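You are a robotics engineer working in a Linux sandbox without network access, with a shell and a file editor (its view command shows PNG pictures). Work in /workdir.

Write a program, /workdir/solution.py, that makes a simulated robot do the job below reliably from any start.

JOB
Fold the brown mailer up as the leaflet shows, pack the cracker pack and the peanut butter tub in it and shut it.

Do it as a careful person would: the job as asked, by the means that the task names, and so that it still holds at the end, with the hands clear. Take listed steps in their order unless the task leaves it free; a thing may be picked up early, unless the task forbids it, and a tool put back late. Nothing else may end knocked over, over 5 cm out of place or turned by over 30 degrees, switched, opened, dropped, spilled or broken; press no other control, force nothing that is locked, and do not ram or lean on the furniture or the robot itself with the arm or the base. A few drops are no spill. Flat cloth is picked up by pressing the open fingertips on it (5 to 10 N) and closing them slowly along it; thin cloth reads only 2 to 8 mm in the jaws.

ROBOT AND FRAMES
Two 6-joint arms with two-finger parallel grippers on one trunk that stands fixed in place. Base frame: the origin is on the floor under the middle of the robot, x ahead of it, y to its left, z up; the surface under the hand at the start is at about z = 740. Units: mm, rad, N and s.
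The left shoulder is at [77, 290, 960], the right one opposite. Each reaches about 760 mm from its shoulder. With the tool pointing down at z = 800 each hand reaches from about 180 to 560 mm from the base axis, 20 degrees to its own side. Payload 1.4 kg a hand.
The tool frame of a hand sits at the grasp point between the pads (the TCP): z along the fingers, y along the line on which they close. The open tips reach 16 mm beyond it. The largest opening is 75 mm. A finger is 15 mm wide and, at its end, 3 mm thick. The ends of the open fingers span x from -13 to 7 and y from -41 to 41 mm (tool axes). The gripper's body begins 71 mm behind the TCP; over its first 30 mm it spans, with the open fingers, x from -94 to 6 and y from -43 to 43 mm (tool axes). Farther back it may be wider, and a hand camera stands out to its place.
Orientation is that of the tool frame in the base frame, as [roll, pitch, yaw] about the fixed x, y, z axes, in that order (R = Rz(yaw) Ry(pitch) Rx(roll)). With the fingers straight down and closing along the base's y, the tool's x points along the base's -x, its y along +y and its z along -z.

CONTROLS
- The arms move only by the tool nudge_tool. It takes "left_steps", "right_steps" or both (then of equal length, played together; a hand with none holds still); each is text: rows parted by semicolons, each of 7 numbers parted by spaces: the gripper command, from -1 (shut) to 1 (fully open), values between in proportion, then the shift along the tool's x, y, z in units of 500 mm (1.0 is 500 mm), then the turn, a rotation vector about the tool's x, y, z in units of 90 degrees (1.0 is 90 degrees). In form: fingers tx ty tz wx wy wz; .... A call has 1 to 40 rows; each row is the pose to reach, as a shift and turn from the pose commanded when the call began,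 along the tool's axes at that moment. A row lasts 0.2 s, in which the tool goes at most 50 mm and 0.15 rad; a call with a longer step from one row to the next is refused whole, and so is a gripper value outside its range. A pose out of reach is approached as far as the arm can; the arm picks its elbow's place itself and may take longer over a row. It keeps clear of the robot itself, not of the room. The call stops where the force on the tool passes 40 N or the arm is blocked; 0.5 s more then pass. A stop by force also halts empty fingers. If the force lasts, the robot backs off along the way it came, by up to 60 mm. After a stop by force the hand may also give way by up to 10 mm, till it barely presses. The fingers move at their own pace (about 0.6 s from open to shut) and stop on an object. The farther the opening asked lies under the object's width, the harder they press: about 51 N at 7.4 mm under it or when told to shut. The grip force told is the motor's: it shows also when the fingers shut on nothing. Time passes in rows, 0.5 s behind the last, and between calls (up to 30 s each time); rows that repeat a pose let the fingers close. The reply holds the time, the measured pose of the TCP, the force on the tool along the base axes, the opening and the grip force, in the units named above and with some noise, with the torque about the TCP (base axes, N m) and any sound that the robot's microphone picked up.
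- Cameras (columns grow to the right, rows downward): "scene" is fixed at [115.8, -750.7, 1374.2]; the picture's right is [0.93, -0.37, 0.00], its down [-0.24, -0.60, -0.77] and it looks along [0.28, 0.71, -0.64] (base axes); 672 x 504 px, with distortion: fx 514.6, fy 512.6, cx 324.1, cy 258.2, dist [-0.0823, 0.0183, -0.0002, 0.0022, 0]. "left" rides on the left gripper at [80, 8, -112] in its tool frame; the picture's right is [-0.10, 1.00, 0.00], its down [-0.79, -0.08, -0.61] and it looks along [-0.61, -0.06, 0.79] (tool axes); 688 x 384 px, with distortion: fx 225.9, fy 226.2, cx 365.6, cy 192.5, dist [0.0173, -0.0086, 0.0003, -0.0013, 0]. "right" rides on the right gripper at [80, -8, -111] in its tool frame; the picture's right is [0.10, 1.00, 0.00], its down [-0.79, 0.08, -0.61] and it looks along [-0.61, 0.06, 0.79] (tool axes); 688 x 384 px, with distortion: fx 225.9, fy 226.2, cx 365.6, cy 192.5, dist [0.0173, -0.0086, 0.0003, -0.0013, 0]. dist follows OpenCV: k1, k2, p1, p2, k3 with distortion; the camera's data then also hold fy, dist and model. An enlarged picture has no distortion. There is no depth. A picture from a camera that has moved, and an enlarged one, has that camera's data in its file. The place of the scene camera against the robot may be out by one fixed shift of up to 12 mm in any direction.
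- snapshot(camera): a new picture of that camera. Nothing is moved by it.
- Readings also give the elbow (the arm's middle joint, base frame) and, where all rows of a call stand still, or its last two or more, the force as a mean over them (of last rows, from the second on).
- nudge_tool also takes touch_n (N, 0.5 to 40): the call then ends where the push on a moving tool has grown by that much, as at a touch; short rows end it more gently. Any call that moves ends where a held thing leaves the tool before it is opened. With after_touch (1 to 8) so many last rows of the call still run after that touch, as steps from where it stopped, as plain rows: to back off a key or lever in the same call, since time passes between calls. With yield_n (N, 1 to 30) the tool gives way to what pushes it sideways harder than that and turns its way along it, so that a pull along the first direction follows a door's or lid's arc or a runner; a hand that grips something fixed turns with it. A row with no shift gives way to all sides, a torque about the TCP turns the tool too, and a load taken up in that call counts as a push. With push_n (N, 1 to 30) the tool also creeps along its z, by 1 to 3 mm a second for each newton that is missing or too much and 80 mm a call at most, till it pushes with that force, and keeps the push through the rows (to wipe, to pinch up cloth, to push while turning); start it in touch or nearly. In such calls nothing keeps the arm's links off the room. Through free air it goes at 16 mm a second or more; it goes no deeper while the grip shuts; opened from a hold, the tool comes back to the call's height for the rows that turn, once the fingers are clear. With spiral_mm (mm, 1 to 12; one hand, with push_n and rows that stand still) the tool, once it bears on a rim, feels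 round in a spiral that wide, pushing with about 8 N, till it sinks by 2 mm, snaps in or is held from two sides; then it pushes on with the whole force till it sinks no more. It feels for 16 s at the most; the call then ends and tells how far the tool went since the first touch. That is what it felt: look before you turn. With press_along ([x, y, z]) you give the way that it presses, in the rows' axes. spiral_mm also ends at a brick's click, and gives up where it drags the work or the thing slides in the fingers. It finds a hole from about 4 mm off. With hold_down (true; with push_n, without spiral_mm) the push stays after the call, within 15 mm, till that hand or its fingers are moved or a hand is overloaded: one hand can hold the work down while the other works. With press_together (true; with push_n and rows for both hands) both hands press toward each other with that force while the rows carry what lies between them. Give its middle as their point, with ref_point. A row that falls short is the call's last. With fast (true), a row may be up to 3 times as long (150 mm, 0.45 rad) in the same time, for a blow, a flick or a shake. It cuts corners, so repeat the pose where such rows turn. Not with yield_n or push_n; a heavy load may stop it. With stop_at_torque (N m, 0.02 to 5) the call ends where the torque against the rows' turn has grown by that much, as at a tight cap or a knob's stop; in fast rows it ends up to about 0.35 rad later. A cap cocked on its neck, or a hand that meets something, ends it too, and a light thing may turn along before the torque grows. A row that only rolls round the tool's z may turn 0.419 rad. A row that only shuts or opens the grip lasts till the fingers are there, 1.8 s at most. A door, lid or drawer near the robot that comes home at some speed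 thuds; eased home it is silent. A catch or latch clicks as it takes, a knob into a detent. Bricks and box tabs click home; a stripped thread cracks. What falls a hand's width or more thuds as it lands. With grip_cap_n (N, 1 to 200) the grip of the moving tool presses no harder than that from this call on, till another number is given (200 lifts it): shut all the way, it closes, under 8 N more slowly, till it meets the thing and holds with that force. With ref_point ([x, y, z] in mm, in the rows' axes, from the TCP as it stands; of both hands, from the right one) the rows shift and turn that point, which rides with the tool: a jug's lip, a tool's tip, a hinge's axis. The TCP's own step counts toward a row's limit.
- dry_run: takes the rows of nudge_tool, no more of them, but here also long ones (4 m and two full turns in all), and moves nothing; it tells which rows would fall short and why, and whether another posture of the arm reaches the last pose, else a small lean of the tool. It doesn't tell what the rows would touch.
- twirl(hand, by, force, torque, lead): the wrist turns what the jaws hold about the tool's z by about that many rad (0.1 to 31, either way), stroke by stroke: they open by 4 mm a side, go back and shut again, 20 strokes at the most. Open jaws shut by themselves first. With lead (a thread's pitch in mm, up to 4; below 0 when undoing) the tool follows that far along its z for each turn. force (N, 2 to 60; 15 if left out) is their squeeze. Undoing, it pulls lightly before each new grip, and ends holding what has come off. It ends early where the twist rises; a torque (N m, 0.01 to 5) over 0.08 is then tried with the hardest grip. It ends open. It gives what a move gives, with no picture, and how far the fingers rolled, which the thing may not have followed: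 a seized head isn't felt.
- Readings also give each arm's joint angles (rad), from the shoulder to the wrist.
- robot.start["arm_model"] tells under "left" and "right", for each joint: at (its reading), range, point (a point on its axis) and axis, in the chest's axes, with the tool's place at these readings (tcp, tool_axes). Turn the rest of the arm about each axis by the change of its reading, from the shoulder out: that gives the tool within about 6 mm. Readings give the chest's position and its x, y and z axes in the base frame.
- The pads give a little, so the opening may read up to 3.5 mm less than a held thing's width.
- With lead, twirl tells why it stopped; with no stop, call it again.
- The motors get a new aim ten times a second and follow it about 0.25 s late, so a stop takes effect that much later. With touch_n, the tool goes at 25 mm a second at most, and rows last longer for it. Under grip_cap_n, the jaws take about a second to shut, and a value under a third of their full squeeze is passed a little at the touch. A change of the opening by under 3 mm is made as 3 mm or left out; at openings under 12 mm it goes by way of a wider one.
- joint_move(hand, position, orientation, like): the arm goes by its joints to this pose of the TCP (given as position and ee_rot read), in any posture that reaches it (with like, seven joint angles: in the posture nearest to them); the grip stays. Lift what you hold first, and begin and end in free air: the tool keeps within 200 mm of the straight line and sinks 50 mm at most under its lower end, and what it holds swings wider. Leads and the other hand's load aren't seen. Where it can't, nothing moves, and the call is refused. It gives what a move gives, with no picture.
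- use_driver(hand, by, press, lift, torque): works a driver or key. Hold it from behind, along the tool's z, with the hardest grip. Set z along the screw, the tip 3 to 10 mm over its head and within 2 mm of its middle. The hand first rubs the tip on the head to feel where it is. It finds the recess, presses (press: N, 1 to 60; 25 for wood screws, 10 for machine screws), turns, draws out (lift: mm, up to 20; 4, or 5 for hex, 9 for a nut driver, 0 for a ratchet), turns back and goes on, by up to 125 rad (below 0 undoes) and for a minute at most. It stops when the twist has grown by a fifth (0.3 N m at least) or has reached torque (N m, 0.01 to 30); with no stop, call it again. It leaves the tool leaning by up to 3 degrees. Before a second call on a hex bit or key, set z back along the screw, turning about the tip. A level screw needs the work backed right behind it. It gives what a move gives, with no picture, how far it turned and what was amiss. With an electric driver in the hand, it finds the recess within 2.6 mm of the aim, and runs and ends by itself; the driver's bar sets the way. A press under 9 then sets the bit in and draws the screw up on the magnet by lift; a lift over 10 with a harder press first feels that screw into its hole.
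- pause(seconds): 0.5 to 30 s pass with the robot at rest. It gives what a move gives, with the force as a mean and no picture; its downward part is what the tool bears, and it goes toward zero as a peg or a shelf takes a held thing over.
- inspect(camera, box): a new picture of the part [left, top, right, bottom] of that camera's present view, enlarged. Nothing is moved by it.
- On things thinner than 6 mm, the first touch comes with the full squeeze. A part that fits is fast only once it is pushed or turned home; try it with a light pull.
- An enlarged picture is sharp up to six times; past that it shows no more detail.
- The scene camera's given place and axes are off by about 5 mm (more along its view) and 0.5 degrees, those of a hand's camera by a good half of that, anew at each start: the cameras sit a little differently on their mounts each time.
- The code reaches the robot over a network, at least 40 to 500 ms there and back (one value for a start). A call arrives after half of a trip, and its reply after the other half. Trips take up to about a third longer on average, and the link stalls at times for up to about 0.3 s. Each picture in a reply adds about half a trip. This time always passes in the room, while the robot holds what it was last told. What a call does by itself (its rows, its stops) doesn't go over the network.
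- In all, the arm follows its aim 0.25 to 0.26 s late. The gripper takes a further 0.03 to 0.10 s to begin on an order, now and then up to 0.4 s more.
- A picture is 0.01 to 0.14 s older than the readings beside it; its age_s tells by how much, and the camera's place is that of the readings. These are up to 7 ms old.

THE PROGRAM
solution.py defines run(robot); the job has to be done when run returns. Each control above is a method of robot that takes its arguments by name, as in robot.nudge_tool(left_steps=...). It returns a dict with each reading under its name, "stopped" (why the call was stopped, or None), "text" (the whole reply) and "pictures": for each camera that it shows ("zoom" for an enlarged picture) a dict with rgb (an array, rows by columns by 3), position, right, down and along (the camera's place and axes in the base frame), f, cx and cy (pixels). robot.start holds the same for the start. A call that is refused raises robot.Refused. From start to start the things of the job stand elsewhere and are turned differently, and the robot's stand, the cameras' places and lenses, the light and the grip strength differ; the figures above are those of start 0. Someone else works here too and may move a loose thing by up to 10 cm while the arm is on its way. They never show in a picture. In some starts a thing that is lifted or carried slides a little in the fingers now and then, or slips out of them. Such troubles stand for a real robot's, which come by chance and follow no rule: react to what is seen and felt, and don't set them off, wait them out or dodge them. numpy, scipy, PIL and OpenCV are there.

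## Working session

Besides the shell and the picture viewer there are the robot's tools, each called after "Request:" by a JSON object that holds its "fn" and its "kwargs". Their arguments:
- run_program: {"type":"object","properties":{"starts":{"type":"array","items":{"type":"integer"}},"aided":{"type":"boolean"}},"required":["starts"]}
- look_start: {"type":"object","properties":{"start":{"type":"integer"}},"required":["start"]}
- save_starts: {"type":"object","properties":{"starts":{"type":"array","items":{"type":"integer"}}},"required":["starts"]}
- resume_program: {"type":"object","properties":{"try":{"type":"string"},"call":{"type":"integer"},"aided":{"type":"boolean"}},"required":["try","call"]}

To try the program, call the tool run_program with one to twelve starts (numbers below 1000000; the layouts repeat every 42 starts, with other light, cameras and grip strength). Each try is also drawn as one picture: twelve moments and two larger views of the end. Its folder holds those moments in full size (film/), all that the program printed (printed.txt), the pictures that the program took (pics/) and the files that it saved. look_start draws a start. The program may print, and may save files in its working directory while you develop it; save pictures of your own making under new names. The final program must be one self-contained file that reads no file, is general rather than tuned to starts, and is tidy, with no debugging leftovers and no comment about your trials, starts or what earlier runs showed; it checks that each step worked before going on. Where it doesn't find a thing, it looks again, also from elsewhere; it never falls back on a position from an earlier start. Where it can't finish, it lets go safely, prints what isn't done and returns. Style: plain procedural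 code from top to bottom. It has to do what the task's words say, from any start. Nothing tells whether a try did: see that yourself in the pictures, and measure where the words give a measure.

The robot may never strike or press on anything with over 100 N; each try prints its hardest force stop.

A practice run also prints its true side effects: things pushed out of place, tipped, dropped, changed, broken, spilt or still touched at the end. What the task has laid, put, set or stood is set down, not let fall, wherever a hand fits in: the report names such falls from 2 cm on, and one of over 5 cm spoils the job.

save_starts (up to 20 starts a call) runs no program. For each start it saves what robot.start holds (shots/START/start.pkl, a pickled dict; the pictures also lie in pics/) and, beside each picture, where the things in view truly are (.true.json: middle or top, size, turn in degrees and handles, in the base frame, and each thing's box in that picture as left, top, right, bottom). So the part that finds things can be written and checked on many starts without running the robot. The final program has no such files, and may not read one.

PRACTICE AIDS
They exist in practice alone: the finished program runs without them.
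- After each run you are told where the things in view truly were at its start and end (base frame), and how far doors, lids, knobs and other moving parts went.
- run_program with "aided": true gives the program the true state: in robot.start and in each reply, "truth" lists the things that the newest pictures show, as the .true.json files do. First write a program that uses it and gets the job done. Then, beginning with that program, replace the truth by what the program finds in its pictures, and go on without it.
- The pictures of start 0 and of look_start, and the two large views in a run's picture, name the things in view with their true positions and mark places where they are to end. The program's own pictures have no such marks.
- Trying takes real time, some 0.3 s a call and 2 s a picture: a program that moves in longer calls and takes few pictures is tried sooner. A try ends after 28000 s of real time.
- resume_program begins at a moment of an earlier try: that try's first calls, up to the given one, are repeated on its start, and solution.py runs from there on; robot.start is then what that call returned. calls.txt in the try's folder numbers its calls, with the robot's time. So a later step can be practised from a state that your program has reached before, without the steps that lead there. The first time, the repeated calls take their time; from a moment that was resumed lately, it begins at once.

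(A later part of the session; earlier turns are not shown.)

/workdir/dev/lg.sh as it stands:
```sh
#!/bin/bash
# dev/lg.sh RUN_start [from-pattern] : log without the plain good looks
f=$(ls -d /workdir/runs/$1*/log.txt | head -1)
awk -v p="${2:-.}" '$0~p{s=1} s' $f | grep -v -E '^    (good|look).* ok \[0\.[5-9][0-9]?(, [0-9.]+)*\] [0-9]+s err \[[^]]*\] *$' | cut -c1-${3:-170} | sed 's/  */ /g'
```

```bash
cd /workdir && cat src/e_look.py src/f_hands.py src/g_survey.py
```

```text
# ---------------------------------------------------------------- keeping track of the mailer

def mailer_pose(x=None):
    east, north, heading = (state['x'] if x is None else x)[BLOCK['mailer']]
    return pose((east, north, TABLE), spin([0, 0, np.radians(heading)]))


def camera_pose(view, x=None):
    x, camera = state['x'] if x is None else x, view['camera']
    if camera == 'scene':
        return view['pose'] @ untwist(x[BLOCK['scene']] * MM_DEG)
    mount = state['mount'][camera]
    return true_tool(camera, view['pose'] @ inverse(mount), x) @ mount @ untwist(x[BLOCK[camera]][24:] * MM_DEG)


def mailer_in(view, x=None):
    return inverse(camera_pose(view, x)) @ mailer_pose(x)


def arm_parts(hand):
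    """Convex pieces of a whole arm, in the base frame."""
    T = tool(hand)
    points = arm_chain(hand, joints_for(hand, T))[1]
    cube = np.array([(a, b, c) for a in (-1, 1) for b in (-1, 1) for c in (-1, 1)]) * 38.0
    links = [np.vstack([a + cube, b + cube]) for a, b in zip(points[:4], points[1:5])]
    return [carry(T, part) for part in hand_parts(state['reply'][hand + '_opening'])] + links


def open_view(picture, camera):
    """A prepared picture in which the robot's own parts are marked as hidden."""
    view = dict(prepare(picture), camera=camera)
    back = inverse(camera_pose(view))
    for hand in HANDS:
        if hand == camera:
            mount = inverse(state['mount'][hand])
            parts = [carry(mount, part) for part in hand_parts(state['reply'][hand + '_opening'])]
        else:
            parts = [carry(back, part) for part in arm_parts(hand)]
        hide(view, parts, int(view['K'][0, 0] / (32 if hand == camera else 100)))
    return view


def take_view(camera):
    return open_view(state['robot'].snapshot(camera=camera)['pictures'][camera], camera)


def expectation(view):
    """The mailer's expected pose in the camera's frame, its slopes by the estimate, and the covariance of its error."""
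    x, expected = state['x'], mailer_in(view)
    slopes = np.zeros((6, len(x)))
    for k in np.r_[BLOCK[view['camera']], BLOCK['mailer']]:
        slopes[:, k] = twist(inverse(expected) @ mailer_in(view, x + 0.01 * (np.arange(len(x)) == k))) / 0.01
    noise = np.diag((np.array([0.4, 0.4, 0.4, 0.05, 0.05, 0.05]) * MM_DEG) ** 2)
    if view['camera'] != 'scene':
        wrist = np.vstack([np.cross(np.eye(3), -inverse(expected)[:3, 3]).T, np.eye(3)])
        noise += wrist @ wrist.T * np.radians(0.2) ** 2
    return expected, slopes, slopes @ state['P'] @ slopes.T + noise


def search_poses(view, expected, spread, only):
    """The few most promising shifts and turns of the mailer within a wide spread."""
    root, random = np.linalg.cholesky(spread), state['random']
    points, shrink = random.normal(size=(3000, 6)) * 1.2, 0.3
    for blur in (7, 4, 2):
        changes = np.tile(np.eye(4), (len(points), 1, 1))
        changes[:, :3, 3], changes[:, :3, :3] = points @ root.T[:, :3], Rotation.from_rotvec(points @ root.T[:, 3:]).as_matrix()
        scores = rate_poses(view, expected, state['folds'], changes, blur, only)
        scores = scores / (abs(scores).max() + 1e-9) - 0.006 * (points ** 2).sum(1)
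        if blur > 2:
            points = np.repeat(points[np.argsort(-scores)[:40]], 40, axis=0) + shrink * random.normal(size=(1600, 6))
            shrink *= 0.4
    return points[best_few(scores, points, 3, 0.6)] @ root.T


def match_view(view, only=NAMES, near=None):
    """Fits the panels named to a view, letting the folded creases give a little. near: a pose to start from."""
    folds = state['folds']
    free = [name for name in folds if name not in state['latched']]
    expected, slopes, spread = expectation(view)
    prior = np.diag(np.r_[np.zeros(6), np.full(len(free), 3.0 ** -2)])
    prior[:6, :6] = np.linalg.inv(spread)
    blur = view['K'][0, 0] * np.sqrt(np.trace(spread[:3, :3])) / np.linalg.norm(expected[:3, 3])
    starts = [np.zeros(6) if near is None else twist(inverse(expected) @ near)]
    if near is None and blur > 4:
        starts += list(search_poses(view, expected, spread, only))
    matches = []
    for start in starts:
        found, angles, information = fit_mailer(view, expected, folds, free, prior, np.r_[start, np.zeros(len(free))], only)
        strength, weight, _ = edge_support(view, found, angles, only)
        change = twist(inverse(expected) @ found)
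        surprise = change @ prior[:6, :6] @ change
        matches.append({'score': strength @ weight - 0.5 * surprise, 'support': strength @ weight / (weight.sum() + 10),
                        'surprise': surprise, 'pose': found, 'folds': angles, 'change': change, 'slopes': slopes,
                        'spread': spread, 'left_over': np.linalg.inv(information + prior)})
    return max(matches, key=lambda match: match['score'])


def absorb(match):
    """Takes a match into the estimate."""
    gain = state['P'] @ match['slopes'].T @ np.linalg.inv(match['spread'])
    state['x'] = state['x'] + gain @ match['change']
    state['P'] = state['P'] - gain @ (match['spread'] - match['left_over'][:6, :6]) @ gain.T
    state['folds'] = match['folds']


def loosen(shift, degrees):
    """The mailer may have moved by about this much."""
    state['P'] = state['P'] + np.diag(np.r_[np.zeros(66), shift, shift, degrees] ** 2)


def forget_mailer(place, spread):
    block = BLOCK['mailer']
    state['x'][block], state['P'][block], state['P'][:, block] = place, 0, 0
    state['P'][block, block] = np.diag(np.square(spread))


def search_blank(view):
    """The best match of the flat blank anywhere in front of the robot, and the place that it started from."""
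    grid = np.array([(x, y) for x in range(230, 500, 10) for y in range(-230, 231, 10)], float)
    found = []
    for heading in range(-56, 57, 7):
        forget_mailer((360, 0, heading), (1, 1, 1))
        changes = inverse(mailer_pose()) @ [pose((x, y, TABLE), mailer_pose()[:3, :3]) for x, y in grid]
        scores = rate_poses(view, mailer_in(view), {}, changes, 6)
        found += [(scores[k], *grid[k], heading) for k in best_few(scores, grid, 3, 35)]
    found = np.array(found)
    matches = []
    for k in best_few(found[:, 0], found[:, 1:] * (1, 1, 3), 5, 40):
        forget_mailer(found[k, 1:], (18, 18, 5))
        matches.append((match_view(view), found[k, 1:]))
    return max(matches, key=lambda pair: pair[0]['score'])


def without(creases):
    return [name for name in NAMES if not any(hangs_on(name, crease) for crease in creases)]


def evidence(views, poses, folds, only):
    """How much of the pictures' edges these folds explain; rims that fall on one another count once."""
    total = 0.0
    for view, T in zip(views, poses):
        strength, weight, where = edge_support(view, T, folds, only)
        crowd = np.exp(-cdist(where, where, 'sqeuclidean') / 12.5) @ weight
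        total += (strength - 0.3) @ (weight / np.maximum(crowd, 1.25))
    return total


def fit_views(views, ranges):
    """Places the mailer by its steady panels, tries each angle of the creases in ranges, then fits all together."""
    x, P, pending = state['x'], state['P'], list(ranges)
    matches = [match_view(view, without(pending)) for view in views]
    best = max(matches, key=lambda match: match['score'])
    absorb(best)
    poses = [(match if match is best else match_view(view, without(pending)))['pose'] for view, match in zip(views, matches)]
    for name, (low, high) in ranges.items():
        pending.remove(name)
        trials = [{**state['folds'], name: angle} for angle in np.arange(low, high + 1, 3.0)]
        state['folds'] = max(trials, key=lambda folds: evidence(views, poses, folds, without(pending)))
    state.update(x=x, P=P)
    supports = []
    for view, T in zip(views, poses):
        match = match_view(view, near=T)
        absorb(match)
        supports.append(match['support'] if match['surprise'] < 40 else 0.0)
    return np.mean(supports)


def look(ranges=None, cameras=HANDS):
    """Finds the mailer anew. ranges: creases to be measured, each with the least and greatest angle it may have."""
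    views = [take_view(camera) for camera in cameras]
    before, results = {key: state[key] for key in ('x', 'P', 'folds')}, []
    for shift, degrees in ((0, 0), (20, 7), (55, 18)):
        state.update(before)
        loosen(shift, degrees)
        support = fit_views(views, ranges or {})
        results.append((support - shift / 2000, {key: state[key] for key in before}))
        if support > 0.58:
            break
    support, best = max(results, key=lambda result: result[0])
    state.update(best if support > 0.33 else before)
    return support > 0.33


# ---------------------------------------------------------------- hand poses and plain moves

ON_TABLE = pose((0, 0, TABLE))
VIEWPOINTS = ((-30, 155, 130, 35, 20, 10), (-50, 130, 170, 15, 10, 15), (-10, 190, 150, 60, 25, 10))
LID_VIEWPOINTS = ((-100, 165, 200, 100, 35, 0), (-20, 280, 190, 20, 10, 10), (10, 180, 290, 20, 10, 20))


def other(hand):
    return HANDS[1 - HANDS.index(hand)]


def polar(radius, degrees):
    return radius * np.array([np.cos(np.radians(degrees)), np.sin(np.radians(degrees))])


def fold(name):
    return state['folds'].get(name, 0.0)


def mailer_place():
    return state['x'][BLOCK['mailer']].copy()


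def spot(hand, u, w, z, yaw=0.0, out=0.0, lean=0.0, frame=None):
    """The pose with the fingertips at u, w (towards the hand's own side) and z of the mailer.

    In degrees: yaw turns the fingers' heel inwards, out tips the hand to its own side, lean tips it to the robot.
    """
    s = SIDE[hand]
    R = turn('zyx', -s * yaw, -lean, -s * out) @ DOWN
    return (mailer_pose() if frame is None else frame) @ pose(np.array([u, s * w, z]) - R @ TIP, R)


def tip_place(hand):
    """The fingertips' u, w and z."""
    return carry(inverse(mailer_pose()) @ tool(hand), TIP) * (1, SIDE[hand], 1)


def raised(T, height):
    return pose((0, 0, height)) @ T


def backed(T, distance):
    return T @ pose((0, 0, -distance))


def within_reach(hand, T):
    """T, tipped about the fingertips towards the shoulder as far as the arm needs."""
    tip = carry(T, TIP)
    axis = np.cross(tip - (60, 300 * SIDE[hand], 0), (0, 0, 1))
    for degrees in range(0, 50, 2):
        tipped = pose(tip, spin(np.radians(degrees) * axis / np.linalg.norm(axis))) @ pose(-tip) @ T
        if joint_margin(hand, tipped) > 0.12:
            break
    return tipped


def pushing(hand, T, force):
    """The aim for pushing at T with a force given along u, w and z."""
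    return pressing(hand, T, mailer_pose()[:3, :3] @ np.multiply(force, (1, SIDE[hand], 1)))


def press_down(goals, newtons):
    """Lands the fingertips gently on their places and leaves them pressing there."""
    move({hand: raised(T, 18) for hand, T in goals.items()}, step=25)
    move({hand: [T, pressing(hand, T, (0, 0, -newtons))] for hand, T in goals.items()}, step=6)


def lift_off(hands, height):
    move({hand: [tool(hand), raised(tool(hand), 12), within_reach(hand, raised(tool(hand), height))] for hand in hands}, step=20)


def shut_on_card(hands):
    move({hand: [(aimed(hand), 0)] * 5 for hand in hands}, grip_cap_n=200)
    return all(state['reply'][hand + '_opening'] > 1.2 for hand in hands)


def let_go(hands, opening):
    """Takes the load off the arms, so that they don't spring away, and opens the hands."""
    move({hand: [tool(hand)] * 2 for hand in hands}, step=8)
    move({hand: [(aimed(hand), opening)] * 5 for hand in hands}, grip_cap_n=200)


def stand_back(hands=HANDS, viewpoint=VIEWPOINTS[0]):
    move({hand: (within_reach(hand, spot(hand, *viewpoint)), 0) for hand in hands})
    resync(hands)


def measure(ranges=None, hands=HANDS, viewpoints=VIEWPOINTS):
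    """Takes the hands back and looks at the mailer, from other places too if need be."""
    loosen(4, 2)
    for viewpoint in viewpoints:
        stand_back(hands, viewpoint)
        if look(ranges, hands):
            return
    raise Failure('the mailer can no longer be made out')


# ---------------------------------------------------------------- finding and placing the blank

STATION = 380.0


def find_blank():
    for x, y, yaw in ((330, 130, 35), (300, 200, 60), (380, 110, 15)):
        move({hand: (spot(hand, x, y, 170, yaw, frame=ON_TABLE), 0) for hand in HANDS})
        views = [take_view(camera) for camera in HANDS]
        match, place = max((search_blank(view) for view in views), key=lambda pair: pair[0]['score'])
        forget_mailer(place, (18, 18, 5))
        absorb(match)
        if min(match_view(view)['support'] for view in views) > 0.3:
            for view in views:
                absorb(match_view(view))
            state['station'] = np.clip(STATION, mailer_place()[0] - 35, mailer_place()[0] + 10)
            return
        state['x'][:60], state['P'] = np.r_[ARM_MEAN, ARM_MEAN], np.diag(np.r_[ARM_SPREAD, ARM_SPREAD, np.ones(9)] ** 2)
    raise Failure('the mailer was not found')


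def survey(*viewpoints):
    """Looks at the flat blank from several poses, which also tells how far off the arms' readings are."""
    for viewpoint in viewpoints:
        frame = pose(mailer_pose()[:3, 3])
        move({hand: (within_reach(hand, spot(hand, *viewpoint, frame)), 0) for hand in HANDS})
        look()


def slide_mailer(goal):
    """Drags the blank to goal (x, y, turn) under both hands' fingertips, which turn along with it."""
    frames = [pose((x, y, TABLE), turn('z', heading)) for x, y, heading in np.linspace(mailer_place(), goal, 6)]
    paths = {hand: [within_reach(hand, spot(hand, -10, 150, CARD, 35, 12, 0, frame)) for frame in frames] for hand in HANDS}
    move({hand: (within_reach(hand, raised(path[0], 100)), 0) for hand, path in paths.items()})
    press_down({hand: path[0] for hand, path in paths.items()}, 9)
    pulls = {hand: carry(path[-1], TIP) - carry(path[-2], TIP) for hand, path in paths.items()}
    move({hand: [pressing(hand, T, 5 * pulls[hand] / (np.linalg.norm(pulls[hand]) + 1.5) - (0, 0, 9)) for T in path[1:]]
          for hand, path in paths.items()}, step=12)
    for _ in range(2):
        misses = {hand: (carry(path[-1], TIP) - carry(tool(hand), TIP)) * (1, 1, 0) for hand, path in paths.items()}
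        move({hand: pose(np.clip(miss, -15, 15)) @ aimed(hand) for hand, miss in misses.items()}, step=6)
    left, right = (carry(tool(hand), TIP)[:2] for hand in HANDS)
    heading = np.degrees(np.arctan2(right[0] - left[0], left[1] - right[1]))
    lift_off(HANDS, 90)
    forget_mailer((*(left + right) / 2 + polar(10, heading), heading), (7, 7, 4))


def off_station(tolerance):
    return (abs(mailer_place() - (state['station'], 0, 0)) > tolerance).any()


def square_blank():
    """Lays the blank straight before the robot, short of the leaflet behind it and of the table's edge."""
    for viewpoints in (((-30, 130, 70, 0, 40, 0), (20, 110, 140, 40, 0, 20)), ((20, 150, 60, 70, 10, -10),), VIEWPOINTS[:1]):
        if off_station((10, 12, 3)):
            slide_mailer((state['station'], 0, 0))
        survey(*viewpoints)


def keep_station():
    """Slides the blank back if it has strayed from where the hands can work on it."""
    for _ in range(4):
        if not off_station((18, 25, 7)):
            return
        slide_mailer((state['station'], 0, 0))
        measure()
    raise Failure('the mailer could not be laid straight')
```

```bash
cd /workdir && cat src/h_walls.py src/i_roll.py
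```

```text
# ---------------------------------------------------------------- raising flat panels

def about_crease(T, name, degrees):
    """T carried round with a panel as that is turned on by so many degrees."""
    _, point, axis, _ = PANELS[name]
    crease = mailer_pose() @ panel_poses(state['folds'])[name] @ pose((*point, CARD / 2))
    return crease @ pose(rotation=spin(np.radians(degrees) * np.r_[axis, 0.0])) @ inverse(crease) @ T


def prise(hand, astride, name):
    """Lifts a flat panel: one finger presses behind its crease, the other grips its edge, and the wrist turns."""
    place = inverse(mailer_pose()) @ astride
    thumb = min((TIP + (0, 39, 0), TIP - (0, 39, 0)), key=lambda p: np.linalg.norm(carry(place, p)[:2]))
    move({hand: (raised(astride, 90), 75)})
    move({hand: raised(astride, 10)}, step=25)
    settle({hand: raised(astride, 8)}, 1.0)
    lag = (carry(aimed(hand), TIP) - carry(tool(hand), TIP)) * (1, 1, 0)
    move({hand: [pose(lag) @ astride, pressing(hand, astride, (0, 0, -18), 0.35 * thumb + 0.65 * TIP)]}, step=5)
    set_grip(hand, 50, 12)
    start = pose(carry(tool(hand), TIP) - carry(astride, TIP) + (0, 0, 2)) @ astride
    arc = [about_crease(start, name, angle) for angle in np.linspace(0, 50, 16)]
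    arc = arc[:8] + [T for T in arc[8:] if joint_margin(hand, T) > 0.08]
    move({hand: [pressing(hand, T, (0, 0, -18), thumb) for T in arc]}, step=6)
    set_grip(hand, 75)
    move({hand: [tool(hand), raised(arc[-2], 22), raised(arc[6], 60), raised(astride, 100)]}, step=15)


def push_over(hand, at, crease, length, start, stiffness, newtons, dwell):
    """Takes a raised panel by its edge with the pad of one finger and folds it flat onto its neighbour.

    at(s, z, opening) is the hand's pose with that finger s out from the mailer's middle and z high;
    stiffness is the force at the edge for each degree that the crease is strained.
    """
    inward = carry(at(0, 0, 0), TIP) - carry(at(1, 0, 0), TIP)

    def pad_at(s, z, opening, force=(0, 0)):
        return pressing(hand, at(s, z, opening), force[0] * inward - (0, 0, force[1])), opening

    overlap = min(15, length * np.sin(np.radians(start)) - 4)
    path = []
    for degrees in np.r_[np.linspace(start, 90, 8), 105, 120, 135, 150, 165, 176]:
        spring = stiffness * min(degrees - start, 11 + 0.4 * degrees) * (1 if degrees <= 90 else 1.3)
        force = polar(spring, degrees - 90) + polar(np.interp(degrees, (35, 70), (3.5, 0)), degrees)
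        s, z = polar(length, degrees) + (1, -overlap) if degrees <= 90 else polar(length - 16, degrees) + (0, 3)
        path.append(pad_at(crease + s, z, np.interp(degrees, (25, 75), (70, 32)), force))
    s, z = polar(length, start) + (crease + 10, -overlap)
    move({hand: [pad_at(s, 95, 70), pad_at(s, z + 12, 70)]}, step=25)
    move({hand: at(s, z, 70)}, step=7)
    settle({hand: at(s, z, 70)})
    flat = crease - length + 16
    move({hand: path + [pad_at(flat + 4, 5, 32, (0, newtons))] * dwell
          + [pad_at(flat, 8, 32), pad_at(flat + 12, 40, 32), pad_at(crease + 8, 60, 50), pad_at(crease + 14, 100, 50)]}, step=7)


def prise_up(hand, astride, name, least):
    """Prises a flat panel till it stays high enough for a finger to get hold of."""
    for _ in range(4):
        keep_station()
        if fold(name) > least:
            return
        prise(hand, astride(), name)
        measure({name: (0, 48)})
    if fold(name) <= 11:
        raise Failure('the %s panel could not be lifted' % name)


def fold_back_ear(hand):
    """Folds a back ear right over onto its wall, from where it springs back to upright."""
    name, holder = hand + ' back ear', other(hand)
    lean = np.interp(state['station'], (330, 410), (18, 26))

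    def at(s, z, opening):
        return spot(hand, 95, *((s, z) - polar(opening / 2, -10)), 0, 10, lean)

    for attempt in range(3):
        prise_up(hand, lambda: spot(hand, 92, 135, 2.5, 0, 2.2, lean), name, 13 + 5 * attempt)
        hold = spot(holder, 95, 40, CARD, 0, 15, lean)
        move({holder: raised(hold, 100)})
        press_down({holder: hold}, 18)
        push_over(hand, at, 105, 61.5, fold(name), 0.03, 4, 1 + 3 * attempt)
        lift_off([holder], 100)
        measure({name: (0, 111)})
        if fold(name) > 83:
            return
    raise Failure('the %s does not stay up' % name)


# ---------------------------------------------------------------- the front wall and its ears

def fold_front_wall():
    """Folds the front wall right over onto the floor, from where it springs back to upright."""
    def at(s, z, opening):
        return spot('right', opening / 2 - s, 65, z, 90, 25)

    for attempt in range(3):
        prise_up('right', lambda: spot('right', -101, 50, 2, 90, 8, 2.2), 'front', 14 + 6 * attempt)
        hold = spot('left', 30, 55, CARD, 90, 25)
        move({'left': raised(hold, 110), 'right': spot('right', -100, 90, 110, 90, 20)})
        press_down({'left': hold}, 25)
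        push_over('right', at, 66.5, 68, min(fold('front'), 85), 0.085, 18, 10 + 10 * attempt)
        lift_off(['left'], 110)
        measure({'front': (9, 111), 'left front ear': (-69, 9), 'right front ear': (-69, 9)})
        if fold('front') > 86:
            state['station'] = min(state['station'], STATION)
            return
    raise Failure('the front wall does not stay up')


def on_front_wall(hand, w):
    return spot(hand, -72.5, w, 42, 90, 27, 8)


def hold_front_wall(hand):
    grasp = on_front_wall(hand, 63)
    move({hand: [(raised(grasp, 60), 40), raised(grasp, 35)]})
    move({hand: grasp}, step=15)
    set_grip(hand, 0)
    move({hand: pressing(hand, tool(hand), (0, 0, -10))}, step=8)


def ear_jaws(hand, degrees, z=38):
    """One finger behind a front ear that stands at this angle, the other in front of the wall."""
    w, u = polar(42, degrees) + (105, -72) + polar(6, degrees - 90)
    front = min(u, -86)
    return spot(hand, (u + front) / 2, w, z, 90, 27, 4), u - front


def fold_front_ear(hand):
    """Sweeps a front ear round with one finger and squeezes it against the wall, which the other hand holds."""
    name, holder = hand + ' front ear', other(hand)
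    for attempt in range(3):
        keep_station()
        start, shut = fold(name) - 22, on_front_wall(hand, 64)
        hold_front_wall(holder)
        move({hand: [ear_jaws(hand, start, 100), ear_jaws(hand, start, 75)]}, step=30)
        move({hand: [ear_jaws(hand, degrees) for degrees in np.linspace(start, 165, 12)]}, step=8)
        move({hand: [(shut, 20)] + [(shut, 0)] * (3 + 3 * attempt) + [(shut, 22)] * 2
              + [ear_jaws(hand, degrees) for degrees in (165, 150, 130, 110, 90, 70)] + [ear_jaws(hand, 70, 100)]}, step=12)
        let_go([holder], 36)
        lift_off([holder], 60)
        measure({'front': (60, 102), name: (-60, 111)})
        if fold(name) > 83:
            return
    raise Failure('the %s does not stay in' % name)


# ---------------------------------------------------------------- the back wall

def ear_grip():
    """The u and z at which the back ears are pinched."""
    return polar(54, fold('back') + 46) + (66.5, 1.5)


def least_lean():
    """The farther out the back ears are, the more the hands have to lean to reach them."""
    return np.interp(mailer_place()[0] + ear_grip()[0], (388, 476, 515, 540), (-14, -3, 6, 14))


def take_back_ears(hands, lean):
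    u, z = ear_grip()
    grasps = {hand: spot(hand, u, 105, z, lean=lean) for hand in hands}
    move({hand: (within_reach(hand, raised(T, 60)), 36) for hand, T in grasps.items()})
    move({hand: [within_reach(hand, raised(T, 35)), T] for hand, T in grasps.items()}, step=15)
    settle(grasps)
    return shut_on_card(hands)


def leave_back_ears(hands):
    let_go(hands, 36)
    move({hand: [backed(tool(hand), 45), pose((0, 20 * SIDE[hand], 30)) @ backed(tool(hand), 60)] for hand in hands}, step=20)


def turn_back_wall(hands, degrees, goal):
    """Turns the wall by the ears that are held and, as the lid leaves the table, draws the mailer to goal.

    Pressing down keeps the floor on the table, but it opposes the turn until the grip has passed over the crease.
    """
    start, paths = mailer_place(), {hand: [] for hand in hands}
    for share in np.linspace(0, 1, 9):
        angle, (x, y, heading) = fold('back') + share * (degrees - fold('back')), start + share ** 2 * (goal - start)
        drawn = pose((x, y, TABLE), turn('z', heading)) @ inverse(mailer_pose())
        force = (0, 0, -np.interp(angle, (35, 60, 80), (2, 6, 15)) / len(hands))
        for hand in hands:
            paths[hand].append(pressing(hand, drawn @ about_crease(tool(hand), 'back', angle - fold('back')), force))
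    move(paths, step=6)
    state['folds'] = {'lid': -5.0, 'flap': 0.0, **state['folds'], 'back': degrees}
    state['x'][BLOCK['mailer']] = goal
    loosen(np.linalg.norm(goal - start) / 8, np.linalg.norm(goal - start) / 25)


def hold_back_wall():
    """Leaves the left hand holding the back wall just short of upright and the mailer down."""
    for _ in range(3):
        keep_station()
        lean = least_lean()
        if take_back_ears(HANDS, lean):
            state['station'] = STATION
            turn_back_wall(HANDS, min(62, fold('back') + 50 - lean), np.array([STATION, 0, 0]))
            leave_back_ears(['left'])
            measure({'back': (15, 75)}, ['left'])
            if fold('back') > 38 and take_back_ears(['left'], max(fold('back') - 55, least_lean())):
                break
        leave_back_ears(HANDS)
        measure({'back': (0, 45)})
    else:
        raise Failure('the back wall could not be raised')
    leave_back_ears(['right'])
    stand_back(['right'])
    for _ in range(4):
        turn_back_wall(['left'], 86, mailer_place())
        measure({'back': (70, 100)}, ['right'])
        if 83.5 < fold('back') < 88.5:
            return


def make_room_in_front():
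    """Too near the robot for work on the front wall: the back wall is raised first, and the mailer drawn out by it.

    The floor is held down while the wall is eased back, or the lid would swing the mailer over.
    """
    if state['station'] < STATION - 12:
        hold_back_wall()
        pause(6)
        hold = spot('right', -40, 45, CARD, 90, 20)
        move({'right': raised(hold, 110)})
        press_down({'right': hold}, 10)
        turn_back_wall(['left'], 54, mailer_place())
        leave_back_ears(['left'])
        lift_off(['right'], 110)
        measure({'back': (24, 60)})


# ---------------------------------------------------------------- rolling the side walls

OUTER, INNER = 1, -1


def finger_at(hand, which, w, z, opening, out, inward=0, down=0):
    """The aim and opening that put the outer or the inner fingertip at w and z, pushing inwards and down."""
    w, z = (w, z) - which * polar(opening / 2, -out)
    force = mailer_pose()[:3, :3] @ (0, -SIDE[hand] * inward, -down)
    return pressing(hand, spot(hand, 8, w, z, 0, out, 25), force, TIP + (0, which * SIDE[hand] * opening / 2, 0)), opening


def finger_place(hand, which):
    tip = TIP + (0, which * SIDE[hand] * state['reply'][hand + '_opening'] / 2, 0)
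    return carry(inverse(mailer_pose()) @ tool(hand), tip) * (1, SIDE[hand], 1)


def raise_side(hand):
    """The other hand tips the tray, so that a finger gets under the side's edge and can raise it."""
    keeper = other(hand)
    level, edge = aimed(keeper), mailer_pose() @ pose((0, SIDE[keeper] * 108, 0))
    move({keeper: edge @ pose(rotation=turn('x', 5 * SIDE[hand])) @ inverse(edge) @ level}, step=5)
    move({hand: [finger_at(hand, OUTER, 280, 90, 75, 40), finger_at(hand, OUTER, 275, 22, 75, 40)]}, step=25)
    move({hand: [finger_at(hand, OUTER, 268, 5, 75, 40), finger_at(hand, OUTER, 234, 5, 75, 40)]}, step=8)
    move({keeper: level, hand: finger_at(hand, OUTER, 234, 18, 75, 40)}, step=5)
    move({hand: [finger_at(hand, OUTER, *polar(radius, degrees) + (108.3, 1.5), 75, out, 3 * np.sin(np.radians(degrees)))
                 for radius, degrees, out in ((127, 22, 40), (124, 45, 40), (114, 65, 35), (100, 80, 27), (90, 89, 20))]}, step=8)


def break_top_crease(hand):
    """Pushes just above the narrow top strip, which a push on the far edge would leave straight."""
    move({hand: raised(aimed(hand), 90 - finger_place(hand, OUTER)[2])}, step=5)
    move({hand: [finger_at(hand, OUTER, w, z, 75, 20, inward, down)
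                 for w, z, inward, down in ((105, 88, 6, 6), (101, 86, 8, 12), (96, 83, 7, 14), (92, 77, 4, 15))]}, step=5)
    move({hand: [finger_at(hand, OUTER, w, z, 75, out)
                 for w, z, out in ((92, 76, 20), (105, 90, 20), (150, 90, 30), (175, 110, 30), (180, 160, 30))]}, step=12)


def roll_inner_wall(hand):
    """Takes the inner wall over the ears and down with the inner finger, while the outer one meets the outer wall."""
    move({hand: [finger_at(hand, INNER, 200, 160, 40, 35), finger_at(hand, INNER, 190, 100, 40, 35)]}, step=20)
    move({hand: [finger_at(hand, INNER, w, z, opening, out, down=down) for w, z, opening, out, down in (
        (150, 100, 60, 35, 0), (110, 110, 70, 35, 0), (75, 108, 75, 35, 1), (54, 94, 75, 30, 2), (46, 76, 75, 25, 2),
        (47, 55, 70, 15, 3), (55, 37, 60, 5, 3), (66, 24, 48, 0, 3), (75, 17, 38, 0, 3), (84, 16, 28, 0, 0),
        (92, 17, 19, 0, -2))]}, step=7)


def seat_tabs(hand):
    """Squeezes the double wall lightly till the tabs stand over their slots, then slides the grip down till they click."""
    for _ in range(3):
        move({hand: [tool(hand)] * 2}, step=8)
        for _ in range(6):
            set_grip(hand, 14)
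            if set_grip(hand, 8.5) < 9.6 and state['reply'][hand + '_grip_force'] < 14:
                break
        start = tool(hand)
        for newtons in (14, 20):
            if state['clicks'] < 2:
                move({hand: [pushing(hand, start, (0, 0, -newtons))] * 2}, step=4)
        if state['clicks'] >= 2:
            return True
        let_go([hand], 16)
        move({hand: spot(hand, 8, 104, 20, lean=25)}, step=5)
    return False


def on_side_wall(hand):
    return spot(hand, 8, 105, 28, lean=22)


def hold_side_wall(hand):
    move({hand: [(backed(on_side_wall(hand), 95), 45), backed(on_side_wall(hand), 60)]})
    move({hand: on_side_wall(hand)}, step=15)
    set_grip(hand, 0)
    move({hand: pushing(hand, tool(hand), (0, 0, -15))}, step=6)


def leave_side_wall(hand):
    let_go([hand], 40)
    move({hand: backed(tool(hand), 90)}, step=15)


def roll_side(hand):
    state['clicks'] = 0
    raise_side(hand)
    break_top_crease(hand)
    roll_inner_wall(hand)
    latched = seat_tabs(hand)
    leave_side_wall(hand)
    if not latched:
        raise Failure('the tabs of the %s wall did not click into their slots' % hand)
    fast = {hand + ' outer': 90.0, hand + ' top': 80.5, hand + ' inner': 99.5, hand + ' front ear': 90.0, hand + ' back ear': 90.0}
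    if state['latched']:
        fast.update(front=89.0, back=89.0)
    state['folds'] = {**state['folds'], **fast}
    state['latched'].update(fast)


def change_holder():
    measure(hands=['right'])
    hold_side_wall('right')
    leave_back_ears(['left'])
    measure(hands=['left'])


def press_top(hand):
    """Presses the top strip level, which sets the tabs deep in their slots."""
    top = spot(hand, 0, 102, 72, 90, -5, 20)
    move({hand: (raised(top, 70), 0)})
    move({hand: raised(top, 15)}, step=25)
    settle({hand: raised(top, 12)})
    lag = pose((carry(aimed(hand), TIP) - carry(tool(hand), TIP)) * (1, 1, 0))
    move({hand: [lag @ top] + [lag @ pressing(hand, top, (0, 0, -16))] * 8}, step=6)
    lift_off([hand], 70)
```

```bash
cd /workdir && cat src/j_goods.py; sed -n 1,200p dev/coll.py
```

```text
# ---------------------------------------------------------------- the goods

PACK, TUB = 'cracker pack', 'peanut butter tub'
GRIP_HEIGHT = 7.0
RING = np.array([polar(1, degrees) for degrees in range(0, 360, 15)])
GOODS = {
    PACK: {'outline': np.array([(56, 28), (-56, 28), (-56, -28), (56, -28.0)]), 'width': 56, 'coloured': (0, 19),
           'hue': -1, 'hand': 'right', 'berth': 26},
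    TUB: {'outline': 26 * RING, 'width': 52, 'coloured': (17, 24), 'hue': 1, 'hand': 'left', 'berth': 57}}


def footprint(name, place):
    return GOODS[name]['outline'] @ turn('z', place[2])[:2, :2].T + place[:2]


def on_level(view, where, height):
    """Where the rays through these pixels meet the level at this height."""
    T = camera_pose(view)
    rays = np.c_[where, np.ones(len(where))] @ np.linalg.inv(view['K']).T @ T[:3, :3].T
    return T[:2, 3] + rays[:, :2] * ((height - T[2, 3]) / np.minimum(rays[:, 2], -0.05))[:, None]


def fit_good(view, name, contour, base):
    """The place (x, y, turn) that explains an outline in the picture, and the misfit in millimetres."""
    low, high = base + np.array(GOODS[name]['coloured'])
    eye, points = camera_pose(view)[:3, 3], on_level(view, contour, high)
    near_hidden = sample(cv2.dilate(view['hidden'], np.ones((5, 5)), borderValue=1), contour, 1.0) > 0.5
    clear = ~near_hidden[(points @ RING.T).argmax(0)]
    extent = (points @ RING.T).max(0)[clear]

    def misses(place):
        top = footprint(name, place)
        outline = np.vstack([top, eye[:2] + (top - eye[:2]) * (eye[2] - high) / (eye[2] - low)])
        return np.r_[(outline @ RING[clear].T).max(0) + place[3] - extent, 0.7 * place[3], 1e-3 * place[2]]

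    if clear.sum() < 12:
        return None, np.inf
    fits = [least_squares(misses, (*points.mean(0), heading, 0), loss='soft_l1') for heading in (-60, 0, 60)]
    best = min(fits, key=lambda fit: fit.cost)
    return best.x[:3], np.sqrt(np.mean(best.fun ** 2))


def spot_good(view, name, near, radius, base):
    """The place of a good whose underside is at the height base, within radius of near; None if it doesn't show."""
    hue, found = GOODS[name]['hue'] * view['hue'], [(None, np.inf)]
    around = cv2.medianBlur(cv2.resize(np.uint8(np.clip(hue * 40 + 128, 0, 255)), None, fx=0.125, fy=0.125), 41)
    contrast = hue - (cv2.resize(around, hue.shape[::-1]) - 128.0) / 40
    for level in (0.45, 0.7, 1.0):
        mask = cv2.morphologyEx(np.uint8((contrast > level) & (view['hidden'] < 0.5)), cv2.MORPH_CLOSE, np.ones((3, 3)))
        for contour in cv2.findContours(mask, cv2.RETR_EXTERNAL, cv2.CHAIN_APPROX_NONE)[0]:
            contour = np.float32(contour[:, 0])
            hull = cv2.convexHull(np.float32(on_level(view, contour, base + 20)))
            size = cv2.contourArea(hull) / cv2.contourArea(np.float32(GOODS[name]['outline']))
            if len(contour) > 25 and 0.5 < size < 2 and np.linalg.norm(hull[:, 0].mean(0) - near[:2]) < radius:
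                found.append(fit_good(view, name, contour, base))
    place, misfit = min(found, key=lambda pair: pair[1])
    return place if misfit < 3.5 else None


def find_good(name):
    """Searches the table on the good's own side."""
    hand = GOODS[name]['hand']
    for x, y, z, lean in ((350, 350, 190, 20), (350, 480, 190, 20), (400, 290, 170, 30), (300, 310, 200, 0)):
        move({hand: (spot(hand, x, y, z, 0, 0, lean, ON_TABLE), 0)})
        place = spot_good(take_view(hand), name, (450, SIDE[hand] * 370), 330, TABLE)
        if place is not None:
            return place
    raise Failure('the %s was not found' % name)


def over_good(name, place, height):
    """The hand across a good at place, its fingertips at this height."""
    hand = GOODS[name]['hand']
    yaws = (-SIDE[hand] * place[2] + 75) % 180 + np.array([-75, 105]) if name == PACK else [90]
    poses = [spot(hand, 0, 0, 0, yaw, frame=pose((*place[:2], height))) for yaw in yaws if yaw < 145]
    return within_reach(hand, max(poses, key=lambda T: joint_margin(hand, T)))


def holding(name):
    hand = GOODS[name]['hand']
    return state['opening'][hand] == 0 and abs(state['reply'][hand + '_opening'] - GOODS[name]['width']) < 6


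def pick_up(name, place):
    """Takes a good from the table, looking at it from close by first, as it may have been moved."""
    hand = GOODS[name]['hand']
    for _ in range(8):
        move({hand: (over_good(name, place, TABLE + 70) @ pose((-20, 0, 0)), 75)})
        resync([hand])
        seen = spot_good(take_view(hand), name, place, 150, TABLE)
        steady = seen is not None and np.linalg.norm(seen[:2] - place[:2]) < 15
        place = find_good(name) if seen is None else seen
        if steady:
            grasp = over_good(name, place, TABLE + GRIP_HEIGHT)
            move({hand: raised(grasp, 30)}, step=25)
            settle({hand: raised(grasp, 30)})
            move({hand: raised(aimed(hand), -30)}, step=8)
            set_grip(hand, 0, 12)
            move({hand: raised(grasp, 14)}, step=8)
            if holding(name):
                return
            set_grip(hand, 75)
            lift_off([hand], 60)
    raise Failure('the %s could not be picked up' % name)


def put_down(name, path):
    """Lowers a held good along path and, if it has got there, opens a little. Then the hand goes back up."""
    hand = GOODS[name]['hand']
    move({hand: path}, step=8)
    arrived = carry(tool(hand), TIP)[2] < carry(path[-1], TIP)[2] + 8
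    if arrived:
        set_grip(hand, GOODS[name]['width'] + 10)
    move({hand: [raised(path[-1], 30), within_reach(hand, raised(path[-1], 85))]}, step=15)
    return arrived


def set_aside(name):
    """Sets a held good on the table, well clear of the blank."""
    hand = GOODS[name]['hand']
    place = np.array([420, SIDE[hand] * (340 + GOODS[name]['outline'].max()), 90])
    move({hand: over_good(name, place, max(carry(tool(hand), TIP)[2], TABLE + 22))}, step=20)
    put_down(name, [over_good(name, place, TABLE + GRIP_HEIGHT - 1)])


def clear_away(name):
    """Sets a good farther out if it lies where the blank's side will be worked on. Gives its place."""
    place = find_good(name)
    for _ in range(4):
        if (SIDE[GOODS[name]['hand']] * footprint(name, place)[:, 1]).min() > 320:
            return place
        pick_up(name, place)
        set_aside(name)
        place = find_good(name)
    raise Failure('the %s could not be moved out of the way' % name)


def over_tray(hand, w):
    """Above the tray, and so far to the front that the wrist stays clear of the upright lid."""
    return spot(hand, -35, w, 98, 90)


def beside_tray(hand):
    return spot(hand, -30, 300, 130, 60)


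def spot_in_tray(name):
    """The good's u, w and turn in the tray, seen from over_tray; None if it isn't there."""
    hand = GOODS[name]['hand']
    place = spot_good(take_view(hand), name, mailer_place(), 110, TABLE + CARD)
    if place is not None:
        u, v, _ = carry(inverse(mailer_pose()), (*place[:2], TABLE))
        return np.array([u, SIDE[hand] * v, (place[2] - mailer_place()[2]) % 180 - 90])


def lay_in_tray(name):
    hand, berth = GOODS[name]['hand'], GOODS[name]['berth']
    look(cameras=[hand])
    tip = carry(tool(hand), TIP)
    seen = spot_good(take_view(hand), name, tip, 70, tip[2] - GRIP_HEIGHT)
    offset = 0.0 if seen is None else np.clip((tip[:2] - seen[:2]) @ mailer_pose()[:2, 1] * SIDE[hand], -30, 30)
    entry, goal = (spot(hand, 4, w + offset, CARD + GRIP_HEIGHT + 4, 90, 0, 10) for w in (berth + 6, berth))
    move({hand: [raised(entry, 80), raised(entry, 35)]}, step=15)
    arrived = put_down(name, [raised(entry, 4), goal])
    move({hand: over_tray(hand, berth + 20)}, step=20)
    return arrived


def pack_good(name, place):
    """Lays a good on the tray's floor, so that the lid's wings and flap can go in beside it."""
    hand = GOODS[name]['hand']
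    for _ in range(4):
        move({side: beside_tray(side) for side in HANDS})
        pick_up(name, place)
        way = [spot(hand, -35, w, z, 90) for w, z in ((310, 22), (230, 22), (190, 98))]
        if move({hand: way + [over_tray(hand, GOODS[name]['berth'])]}, step=25) and holding(name):
            lay_in_tray(name)
        if holding(name):
            move({hand: way[::-1]}, step=25)
            set_aside(name)
        else:
            move({hand: (over_tray(hand, GOODS[name]['berth'] + 20), 75)})
            packed = spot_in_tray(name) is not None
            move({hand: [over_tray(hand, 190), beside_tray(hand)]})
            if packed:
                return
        place = find_good(name)
    raise Failure('the %s could not be packed' % name)
import sys; sys.path.insert(0,'/workdir/dev')
from draw import *
g=lib('z'); globals().update({k:v for k,v in g.items() if not k.startswith('__')})
state['x']=np.r_[ARM_MEAN,ARM_MEAN,np.zeros(6),370,0,0]; state['folds']={}
def panel_points(step=3):
    out={}
    for k,n in enumerate(NAMES):
        I,J=np.nonzero(SHEET[::2*step,::2*step]==k+1); p=np.c_[J*step-160,I*step-275,np.full(len(I),1.5)]
        out[n]=np.vstack([p,RIM_POINT[RIM_PANEL==k]+(0,0,1.5)])
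    return out
PP=panel_points()
def hulls(opening): return [ConvexHull(p,qhull_options='QJ').equations for p in hand_parts(opening)]
def dist(T,opening,pts):
    q=carry(inverse(T),pts); return min((q@h[:,:3].T+h[:,3]).max(1).min() for h in hulls(opening))
def card_clear(T,opening,folds,skip=(),limit=8):
    P=panel_poses(folds); r={n:dist(T,opening,carry(mailer_pose()@P[n],PP[n]))-1.5 for n in NAMES if n not in skip}
    return {n:round(v) for n,v in r.items() if v<limit}
def hand_cloud(T,opening):
    rs=np.random.default_rng(0); out=[]
    for p in hand_parts(opening):
        i,j=np.triu_indices(len(p),1); out+= [p]+[p[i]*t+p[j]*(1-t) for t in (.25,.5,.75)]
    return carry(T,np.vstack(out))
def hands_clear(A,B,oa=10,ob=10): return round(min(dist(A,oa,hand_cloud(B,ob)),dist(B,ob,hand_cloud(A,oa))))
def low(T,o=10): return round(hand_cloud(T,o)[:,2].min()-740)
def body(T,o=10):
    c=hand_cloud(T,o); c=c[c[:,2]<865]; return round(c[:,0].min()) if len(c) else 999
TRAY={'front':88,'back':87,'lid':-2}
for h in HANDS: TRAY.update({h+' front ear':90,h+' back ear':90,h+' outer':90,h+' top':81,h+' inner':99})
def pic(scenes,views='rfq',centre=(30,0,120),scale=.7):
    ims=[];lab=[]
    for name,folds,tools,op in scenes:
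        F=faces_of(mailer_pose(),folds,tools,op)
        for v in views: ims.append(render(F,*VIEWS[v],carry(mailer_pose(),centre),scale)); lab.append('%s %s'%(name,v))
    sheet(ims,len(views) if len(views)>1 else 3,labels=lab)
def wrist_parts(hand,T):
    _,p,ax=arm_chain(hand,joints_for(hand,T)); out=p[4]-(60,300*SIDE[hand],p[4][2]); a=ax[4]*SIDE[hand]
    def cyl(A,B,r):
        d=(B-A)/np.linalg.norm(B-A); e=np.cross(d,(.3,.5,.8)); e/=np.linalg.norm(e); f=np.cross(d,e)
        ring=np.array([r*(np.cos(t)*e+np.sin(t)*f) for t in np.arange(10)*np.pi/5]); return np.vstack([A+ring,B+ring])
    return {'motor':cyl(p[4],p[4]+88*a,32),'j4':cyl(p[3]-40*ax[3],p[3]+40*ax[3],34),'link':cyl(p[3]+50*a,p[4]+50*a,30),'fore':cyl(p[2],p[3],35)}
def arm_clear(hand,T,folds,limit=25):
    P=panel_poses(folds); r={}
    for k,part in wrist_parts(hand,T).items():
        h=ConvexHull(part,qhull_options='QJ').equations
        for n in NAMES:
            d=(carry(mailer_pose()@P[n],PP[n])@h[:,:3].T+h[:,3]).max(1).min()-1.5
            if d<limit: r[k+':'+n]=round(d)
        if part[:,2].min()-740<limit: r[k+':table']=round(part[:,2].min()-740)
    return r
def check(tag,hand,T,opening,folds,skip=(),limit=12):
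    print(tag,'jm %.2f'%joint_margin(hand,T),'body',body(T,opening),card_clear(T,opening,folds,skip,limit),arm_clear(hand,T,folds))
```

```bash
cd /workdir && dev/lg.sh 078_start18 "bend_flap" 170 | tail -42; cat dev/draw.py | head -70
```

```text
 mv lower_lid:1563 c338 box [375 6 -4] l[ 61.9 165. 154.7] 32.2/0N r[ 64.6 166.1 158.4] 32.0/0N
 mv lower_lid:1564 c339 box [375 6 -4] l[ 62.5 127.5 139.7] 32.2/0N r[ 62.8 129. 142.7] 32.0/0N
 mv settle:586 c340 box [375 6 -4] l[ 62.2 127.2 140.4] 32.2/0N r[ 62. 128. 141.8] 32.0/0N
 mv settle:586 c341 box [375 6 -4] l[ 61.7 128.4 141.9] 32.2/0N
 mv settle:586 c342 box [375 6 -4] l[ 61.2 126.6 141.7] 32.2/0N
 mv lower_lid:1566 c343 box [378 -1 -5] lw=130 rw=157 l[ 63.7 75.7 141.3] 16.4/2N r[ 63.7 71.3 142.4] 17.3/1N
 look c345 lr ok [0.77] 3s err [-5.5 -1. 0.7] L=4(-0) rt=80(87)!! ri=100(93)!! lt=80(86)!! li=100(93)!! lw=132(131) rw=163(163)
 mv lower_lid:1572 c346 box [370 -10 -7] L=48 lw=134 rw=160 l[ 13.8 75.3 100. ] 16.4/3N r[ 12.6 72. 103.2] 14.9/2N
 lower_lid c346 box [370 -10 -7] 
 mv leave_wing:1578 c347 box [369 -10 -7] r[ 13. 72.4 104. ] 14.8/1N
 mv leave_wing:1580 c348 box [367 -12 -8] L=47 T=66 rw=95 r[ -6.9 121.1 115.6] 29.9/0N
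 leave_wing right c348 box [367 -12 -8] 
 mv stand_back:855 c349 box [366 -12 -7] lw=132 r[-100.8 164.4 198.6] 0.0/46N
 look c350 r ok [0.75] 0s err [-5. 2.4 -0.8] L=49(47) rt=80(86)!! ri=100(93)!! lt=80(86)!! li=100(93)!!
 mv squeeze_corner:1599 c351 box [366 -13 -7] r[-25.7 53.3 177. ] 75.1/0N
 mv squeeze_corner:1600 c352 box [366 -13 -7] r[-30.4 20.5 140.9] 75.1/0N
 mv squeeze_corner:1601 c353 box [369 -15 -7] L=53 T=113 lw=127 r[-24.4 20.6 129. ] 34.2/1N
 squeeze_corner c353 box [369 -15 -7] 
 mv leave_wing:1578 c354 box [369 -15 -6] l[17.9 84.7 96.6] 16.4/2N
 mv leave_wing:1580 c355 box [371 -16 -7] T=111 lw=88 l[ -4.6 133.2 108.9] 30.4/0N
 leave_wing left c355 box [371 -16 -7] 
 mv stand_back:855 c356 box [371 -16 -7] l[-100.8 165. 198.2] 0.0/46N
 look c357 l ok [0.83] 1s err [-6.9 -2.1 0.2] L=56(54) T=108(110) rt=80(86)!! ri=100(93)!! lt=80(86)!! li=100(93)!! lw=92(88)
 mv press_lid_home:1606 c358 box [381 -17 -5] L=58 T=107 r[-25.1 14.3 121.9] 34.2/2N
 mv press_lid_home:1606 c359 box [383 -17 -4] L=61 T=104 r[-27.5 14.7 117.5] 34.2/1N
 mv press_lid_home:1606 c360 box [389 -15 -4] r[-24.5 12.1 117.2] 34.2/2N
 mv press_lid_home:1606 c361 box [393 -14 -5] r[-22.8 8.9 116.6] 34.4/3N
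 mv press_lid_home:1607 c362 box [393 -14 -5] l[-12.5 60.4 152.8] 0.0/46N
 mv press_lid_home:1608 c363 box [393 -14 -5] l[ 10.1 52.6 115. ] 0.0/46N
 mv press_lid_home:1610 c364 box [394 -13 -4] L=66 T=69 r[-24.1 9.1 192.4] 75.1/0N
 mv press_lid_home:1611 c365 box [387 -6 -3] F=91 L=87 T=54 l[-14.8 63. 74. ] 0.0/46N
 mv lift_off:840 c366 box [386 -6 -2] L=55 T=55 l[-15.4 64.3 151. ] 0.0/46N
 press_lid_home c366 box [386 -6 -2] 
 mv stand_back:855 c367 box [386 -6 -2] l[-98.6 163.9 199.4] 0.0/46N r[-99.6 165.4 198.7] 0.0/46N
 look c369 lr ok [0.7] 3s err [-5.7 -2.1 -0.7] L=58(55) T=52(55) rt=80(86)!! ri=100(93)!! lt=80(86)!! li=100(93)!! lw=104(88)!! rw=103(94)!!
>> Not done: the lid does not stay shut
 mv let_go:850 c370 box [386 -6 -2] l[-102.2 159.4 199.4] 0.0/46N r[-127. 168.6 198.8] 0.0/46N
 mv let_go:851 c371 box [386 -6 -2] l[-102.2 159.4 199.5] 36.0/0N r[-126.8 168.9 197.8] 36.0/0N
 mv withdraw:1634 c372 box [386 -6 -2] l[-100.6 193.9 247.4] 36.0/0N
 mv withdraw:1634 c373 box [386 -6 -2] r[-129.3 203. 246.4] 36.0/0N
 mv withdraw:1636 c374 box [386 -6 -2] l[-96.7 333.1 191.6] 36.0/0N
 mv withdraw:1636 c375 box [386 -6 -2] r[-66.9 325.3 189.7] 36.0/0N
"""python3 dev/draw.py RUN call[,call..] [views]  -> /tmp/a.png (true state from several sides)"""
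import sys; sys.path.insert(0,'/workdir/dev')
from tools import *
from scipy.spatial import ConvexHull
g=lib('f'); globals().update({k:v for k,v in g.items() if not k.startswith('__')})
VIEWS={'r':(-90,8),'l':(90,8),'f':(180,12),'t':(180,89.9),'q':(-135,30),'p':(135,30),'b':(-40,30)}
def faces_of(T,folds,tools,openings,goods=()):
    F=[]; P=panel_poses(folds)
    for k,n in enumerate(NAMES):
        o=np.array(PANELS[n][3],float); A=T@P[n]
        lo,hi=carry(A,np.c_[o,np.zeros(len(o))]),carry(A,np.c_[o,np.full(len(o),3.)])
        tint=np.array([0,0,0]) if ' ' not in n else np.array([0,35,0]) if 'ear' in n else np.array([0,0,70]) if 'wing' in n else np.array([25,0,0])
        F+=[(lo,np.array([190,120,50])+tint),(hi,np.array([200,185,160])+tint)]+[(np.array([lo[i-1],lo[i],hi[i],hi[i-1]]),np.array([70,40,10])) for i in range(len(o))]
    def solid(p,c):
        h=ConvexHull(p,qhull_options='QJ'); F.extend((p[s],np.array(c)) for s in h.simplices)
    for h,A in tools.items():
        for p in hand_parts(openings[h]): solid(carry(A,p),(90,130,220) if h=='left' else (220,90,90))
    for p,c in goods: solid(p,c)
    return F
def render(F,az,el,centre,scale=.85,size=(420,300)):
    az,el=np.radians([az,el]); d=np.array([np.cos(az)*np.cos(el),np.sin(az)*np.cos(el),np.sin(el)])
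    r=np.array([-np.sin(az),np.cos(az),0]); up=np.cross(d,r); W,H=size[0]*2,size[1]*2
    im=np.full((H,W,3),245,np.uint8); Z=np.full((H,W),-1e9,np.float32); I=np.zeros((H,W),np.int32)
    for k,(p,c) in enumerate(F):
        q=np.c_[(p-centre)@r*scale*2+W/2,-(p-centre)@up*scale*2+H/2,(p-centre)@d]
        n=np.cross(p-p[0],np.roll(p,-1,0)-p[0]).sum(0); n/=np.linalg.norm(n)+1e-9
        if abs(n@d)<2e-3: continue
        x0,y0=np.clip(q[:,:2].min(0).astype(int),0,(W,H)); x1,y1=np.clip(q[:,:2].max(0).astype(int)+2,0,(W,H))
        if x1<=x0 or y1<=y0: continue
        m=np.zeros((y1-y0,x1-x0),np.uint8); cv2.fillPoly(m,[np.int32((q[:,:2]-(x0,y0))*8)],1,shift=3)
        a=np.linalg.lstsq(np.c_[q[:,:2],np.ones(len(q))],q[:,2],rcond=None)[0]
        z=np.clip(a[0]*np.arange(x0,x1)[None]+a[1]*np.arange(y0,y1)[:,None]+a[2],q[:,2].min(),q[:,2].max())
        w=(m>0)&(z>Z[y0:y1,x0:x1]); Z[y0:y1,x0:x1][w]=z[w]
        im[y0:y1,x0:x1][w]=np.clip(c*(.6+.45*abs(n@(.6*d+.5*up+.3*r))),0,255)
    return cv2.resize(im,size,interpolation=cv2.INTER_AREA)
PIV={'front':(-66.5,0),'back':(66.5,0),'lid':(135.5,0),'flap':(264,0)}
for h,s in SIDE.items(): PIV.update({h+' outer':(0,s*108.3),h+' top':(0,s*177.3),h+' inner':(0,s*184.1),h+' front ear':(-101,s*105),h+' back ear':(101,s*105)})
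def true_scene(truth,fresh):
    folds={n:truth[n]['now'] for n in NAMES[1:] if n in truth}; m=truth['brown mailer']
    T=pose((*m['centre'][:2],740),turn('z',m['yaw']+90))
    if m.get('tilt') or 'brown mailer' not in fresh:
        P=panel_poses(folds); ns=[n for n in PIV if n in fresh]
        if len(ns)>=4:
            a=np.array([carry(P[n],(*PIV[n],1.5)) for n in ns]); b=np.array([truth[n]['pivot'] for n in ns])
            R=Rotation.align_vectors(b-b.mean(0),a-a.mean(0))[0].as_matrix(); T=pose(b.mean(0)-R@a.mean(0),R)
    goods=[]
    for n,c in (('cracker pack',(30,60,160)),('peanut butter tub',(240,140,20))):
        if n in truth:
            t=truth[n]; s=np.array(t['size'])/2
            p=np.array([(a,b,z) for a in(-1,1) for b in(-1,1) for z in(-1,1)] if 'pack' in n else [(np.cos(a),np.sin(a),z) for a in np.arange(12)*np.pi/6 for z in(-1,1)])*s
            goods.append((carry(pose(t['centre'],turn('z',t['yaw'])),p),c))
    return T,folds,goods
def read_trace(run):
    out={}; f=open(glob.glob('/workdir/runs/%s*/trace.pkl'%run)[0],'rb')
    while True:
        try: t=pickle.load(f); out[t[0]]=t
        except EOFError: return out
if __name__=='__main__':
    tr=read_trace(sys.argv[1]); views=sys.argv[3] if len(sys.argv)>3 else 'rq'; scale=float(sys.argv[4]) if len(sys.argv)>4 else .8; ims=[];lab=[]
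    for c in map(int,sys.argv[2].split(',')):
        _,truth,fresh,tools,op,_=tr[c]; T,folds,goods=true_scene(truth,fresh); F=faces_of(T,folds,tools,op,goods)
        for v in views: ims.append(render(F,*VIEWS[v],carry(T,eval(sys.argv[5]) if len(sys.argv)>5 else (50,0,90)),scale)); lab.append('%d %s'%(c,v))
    sheet(ims,len(views) if len(views)>1 else 3,labels=lab)
```

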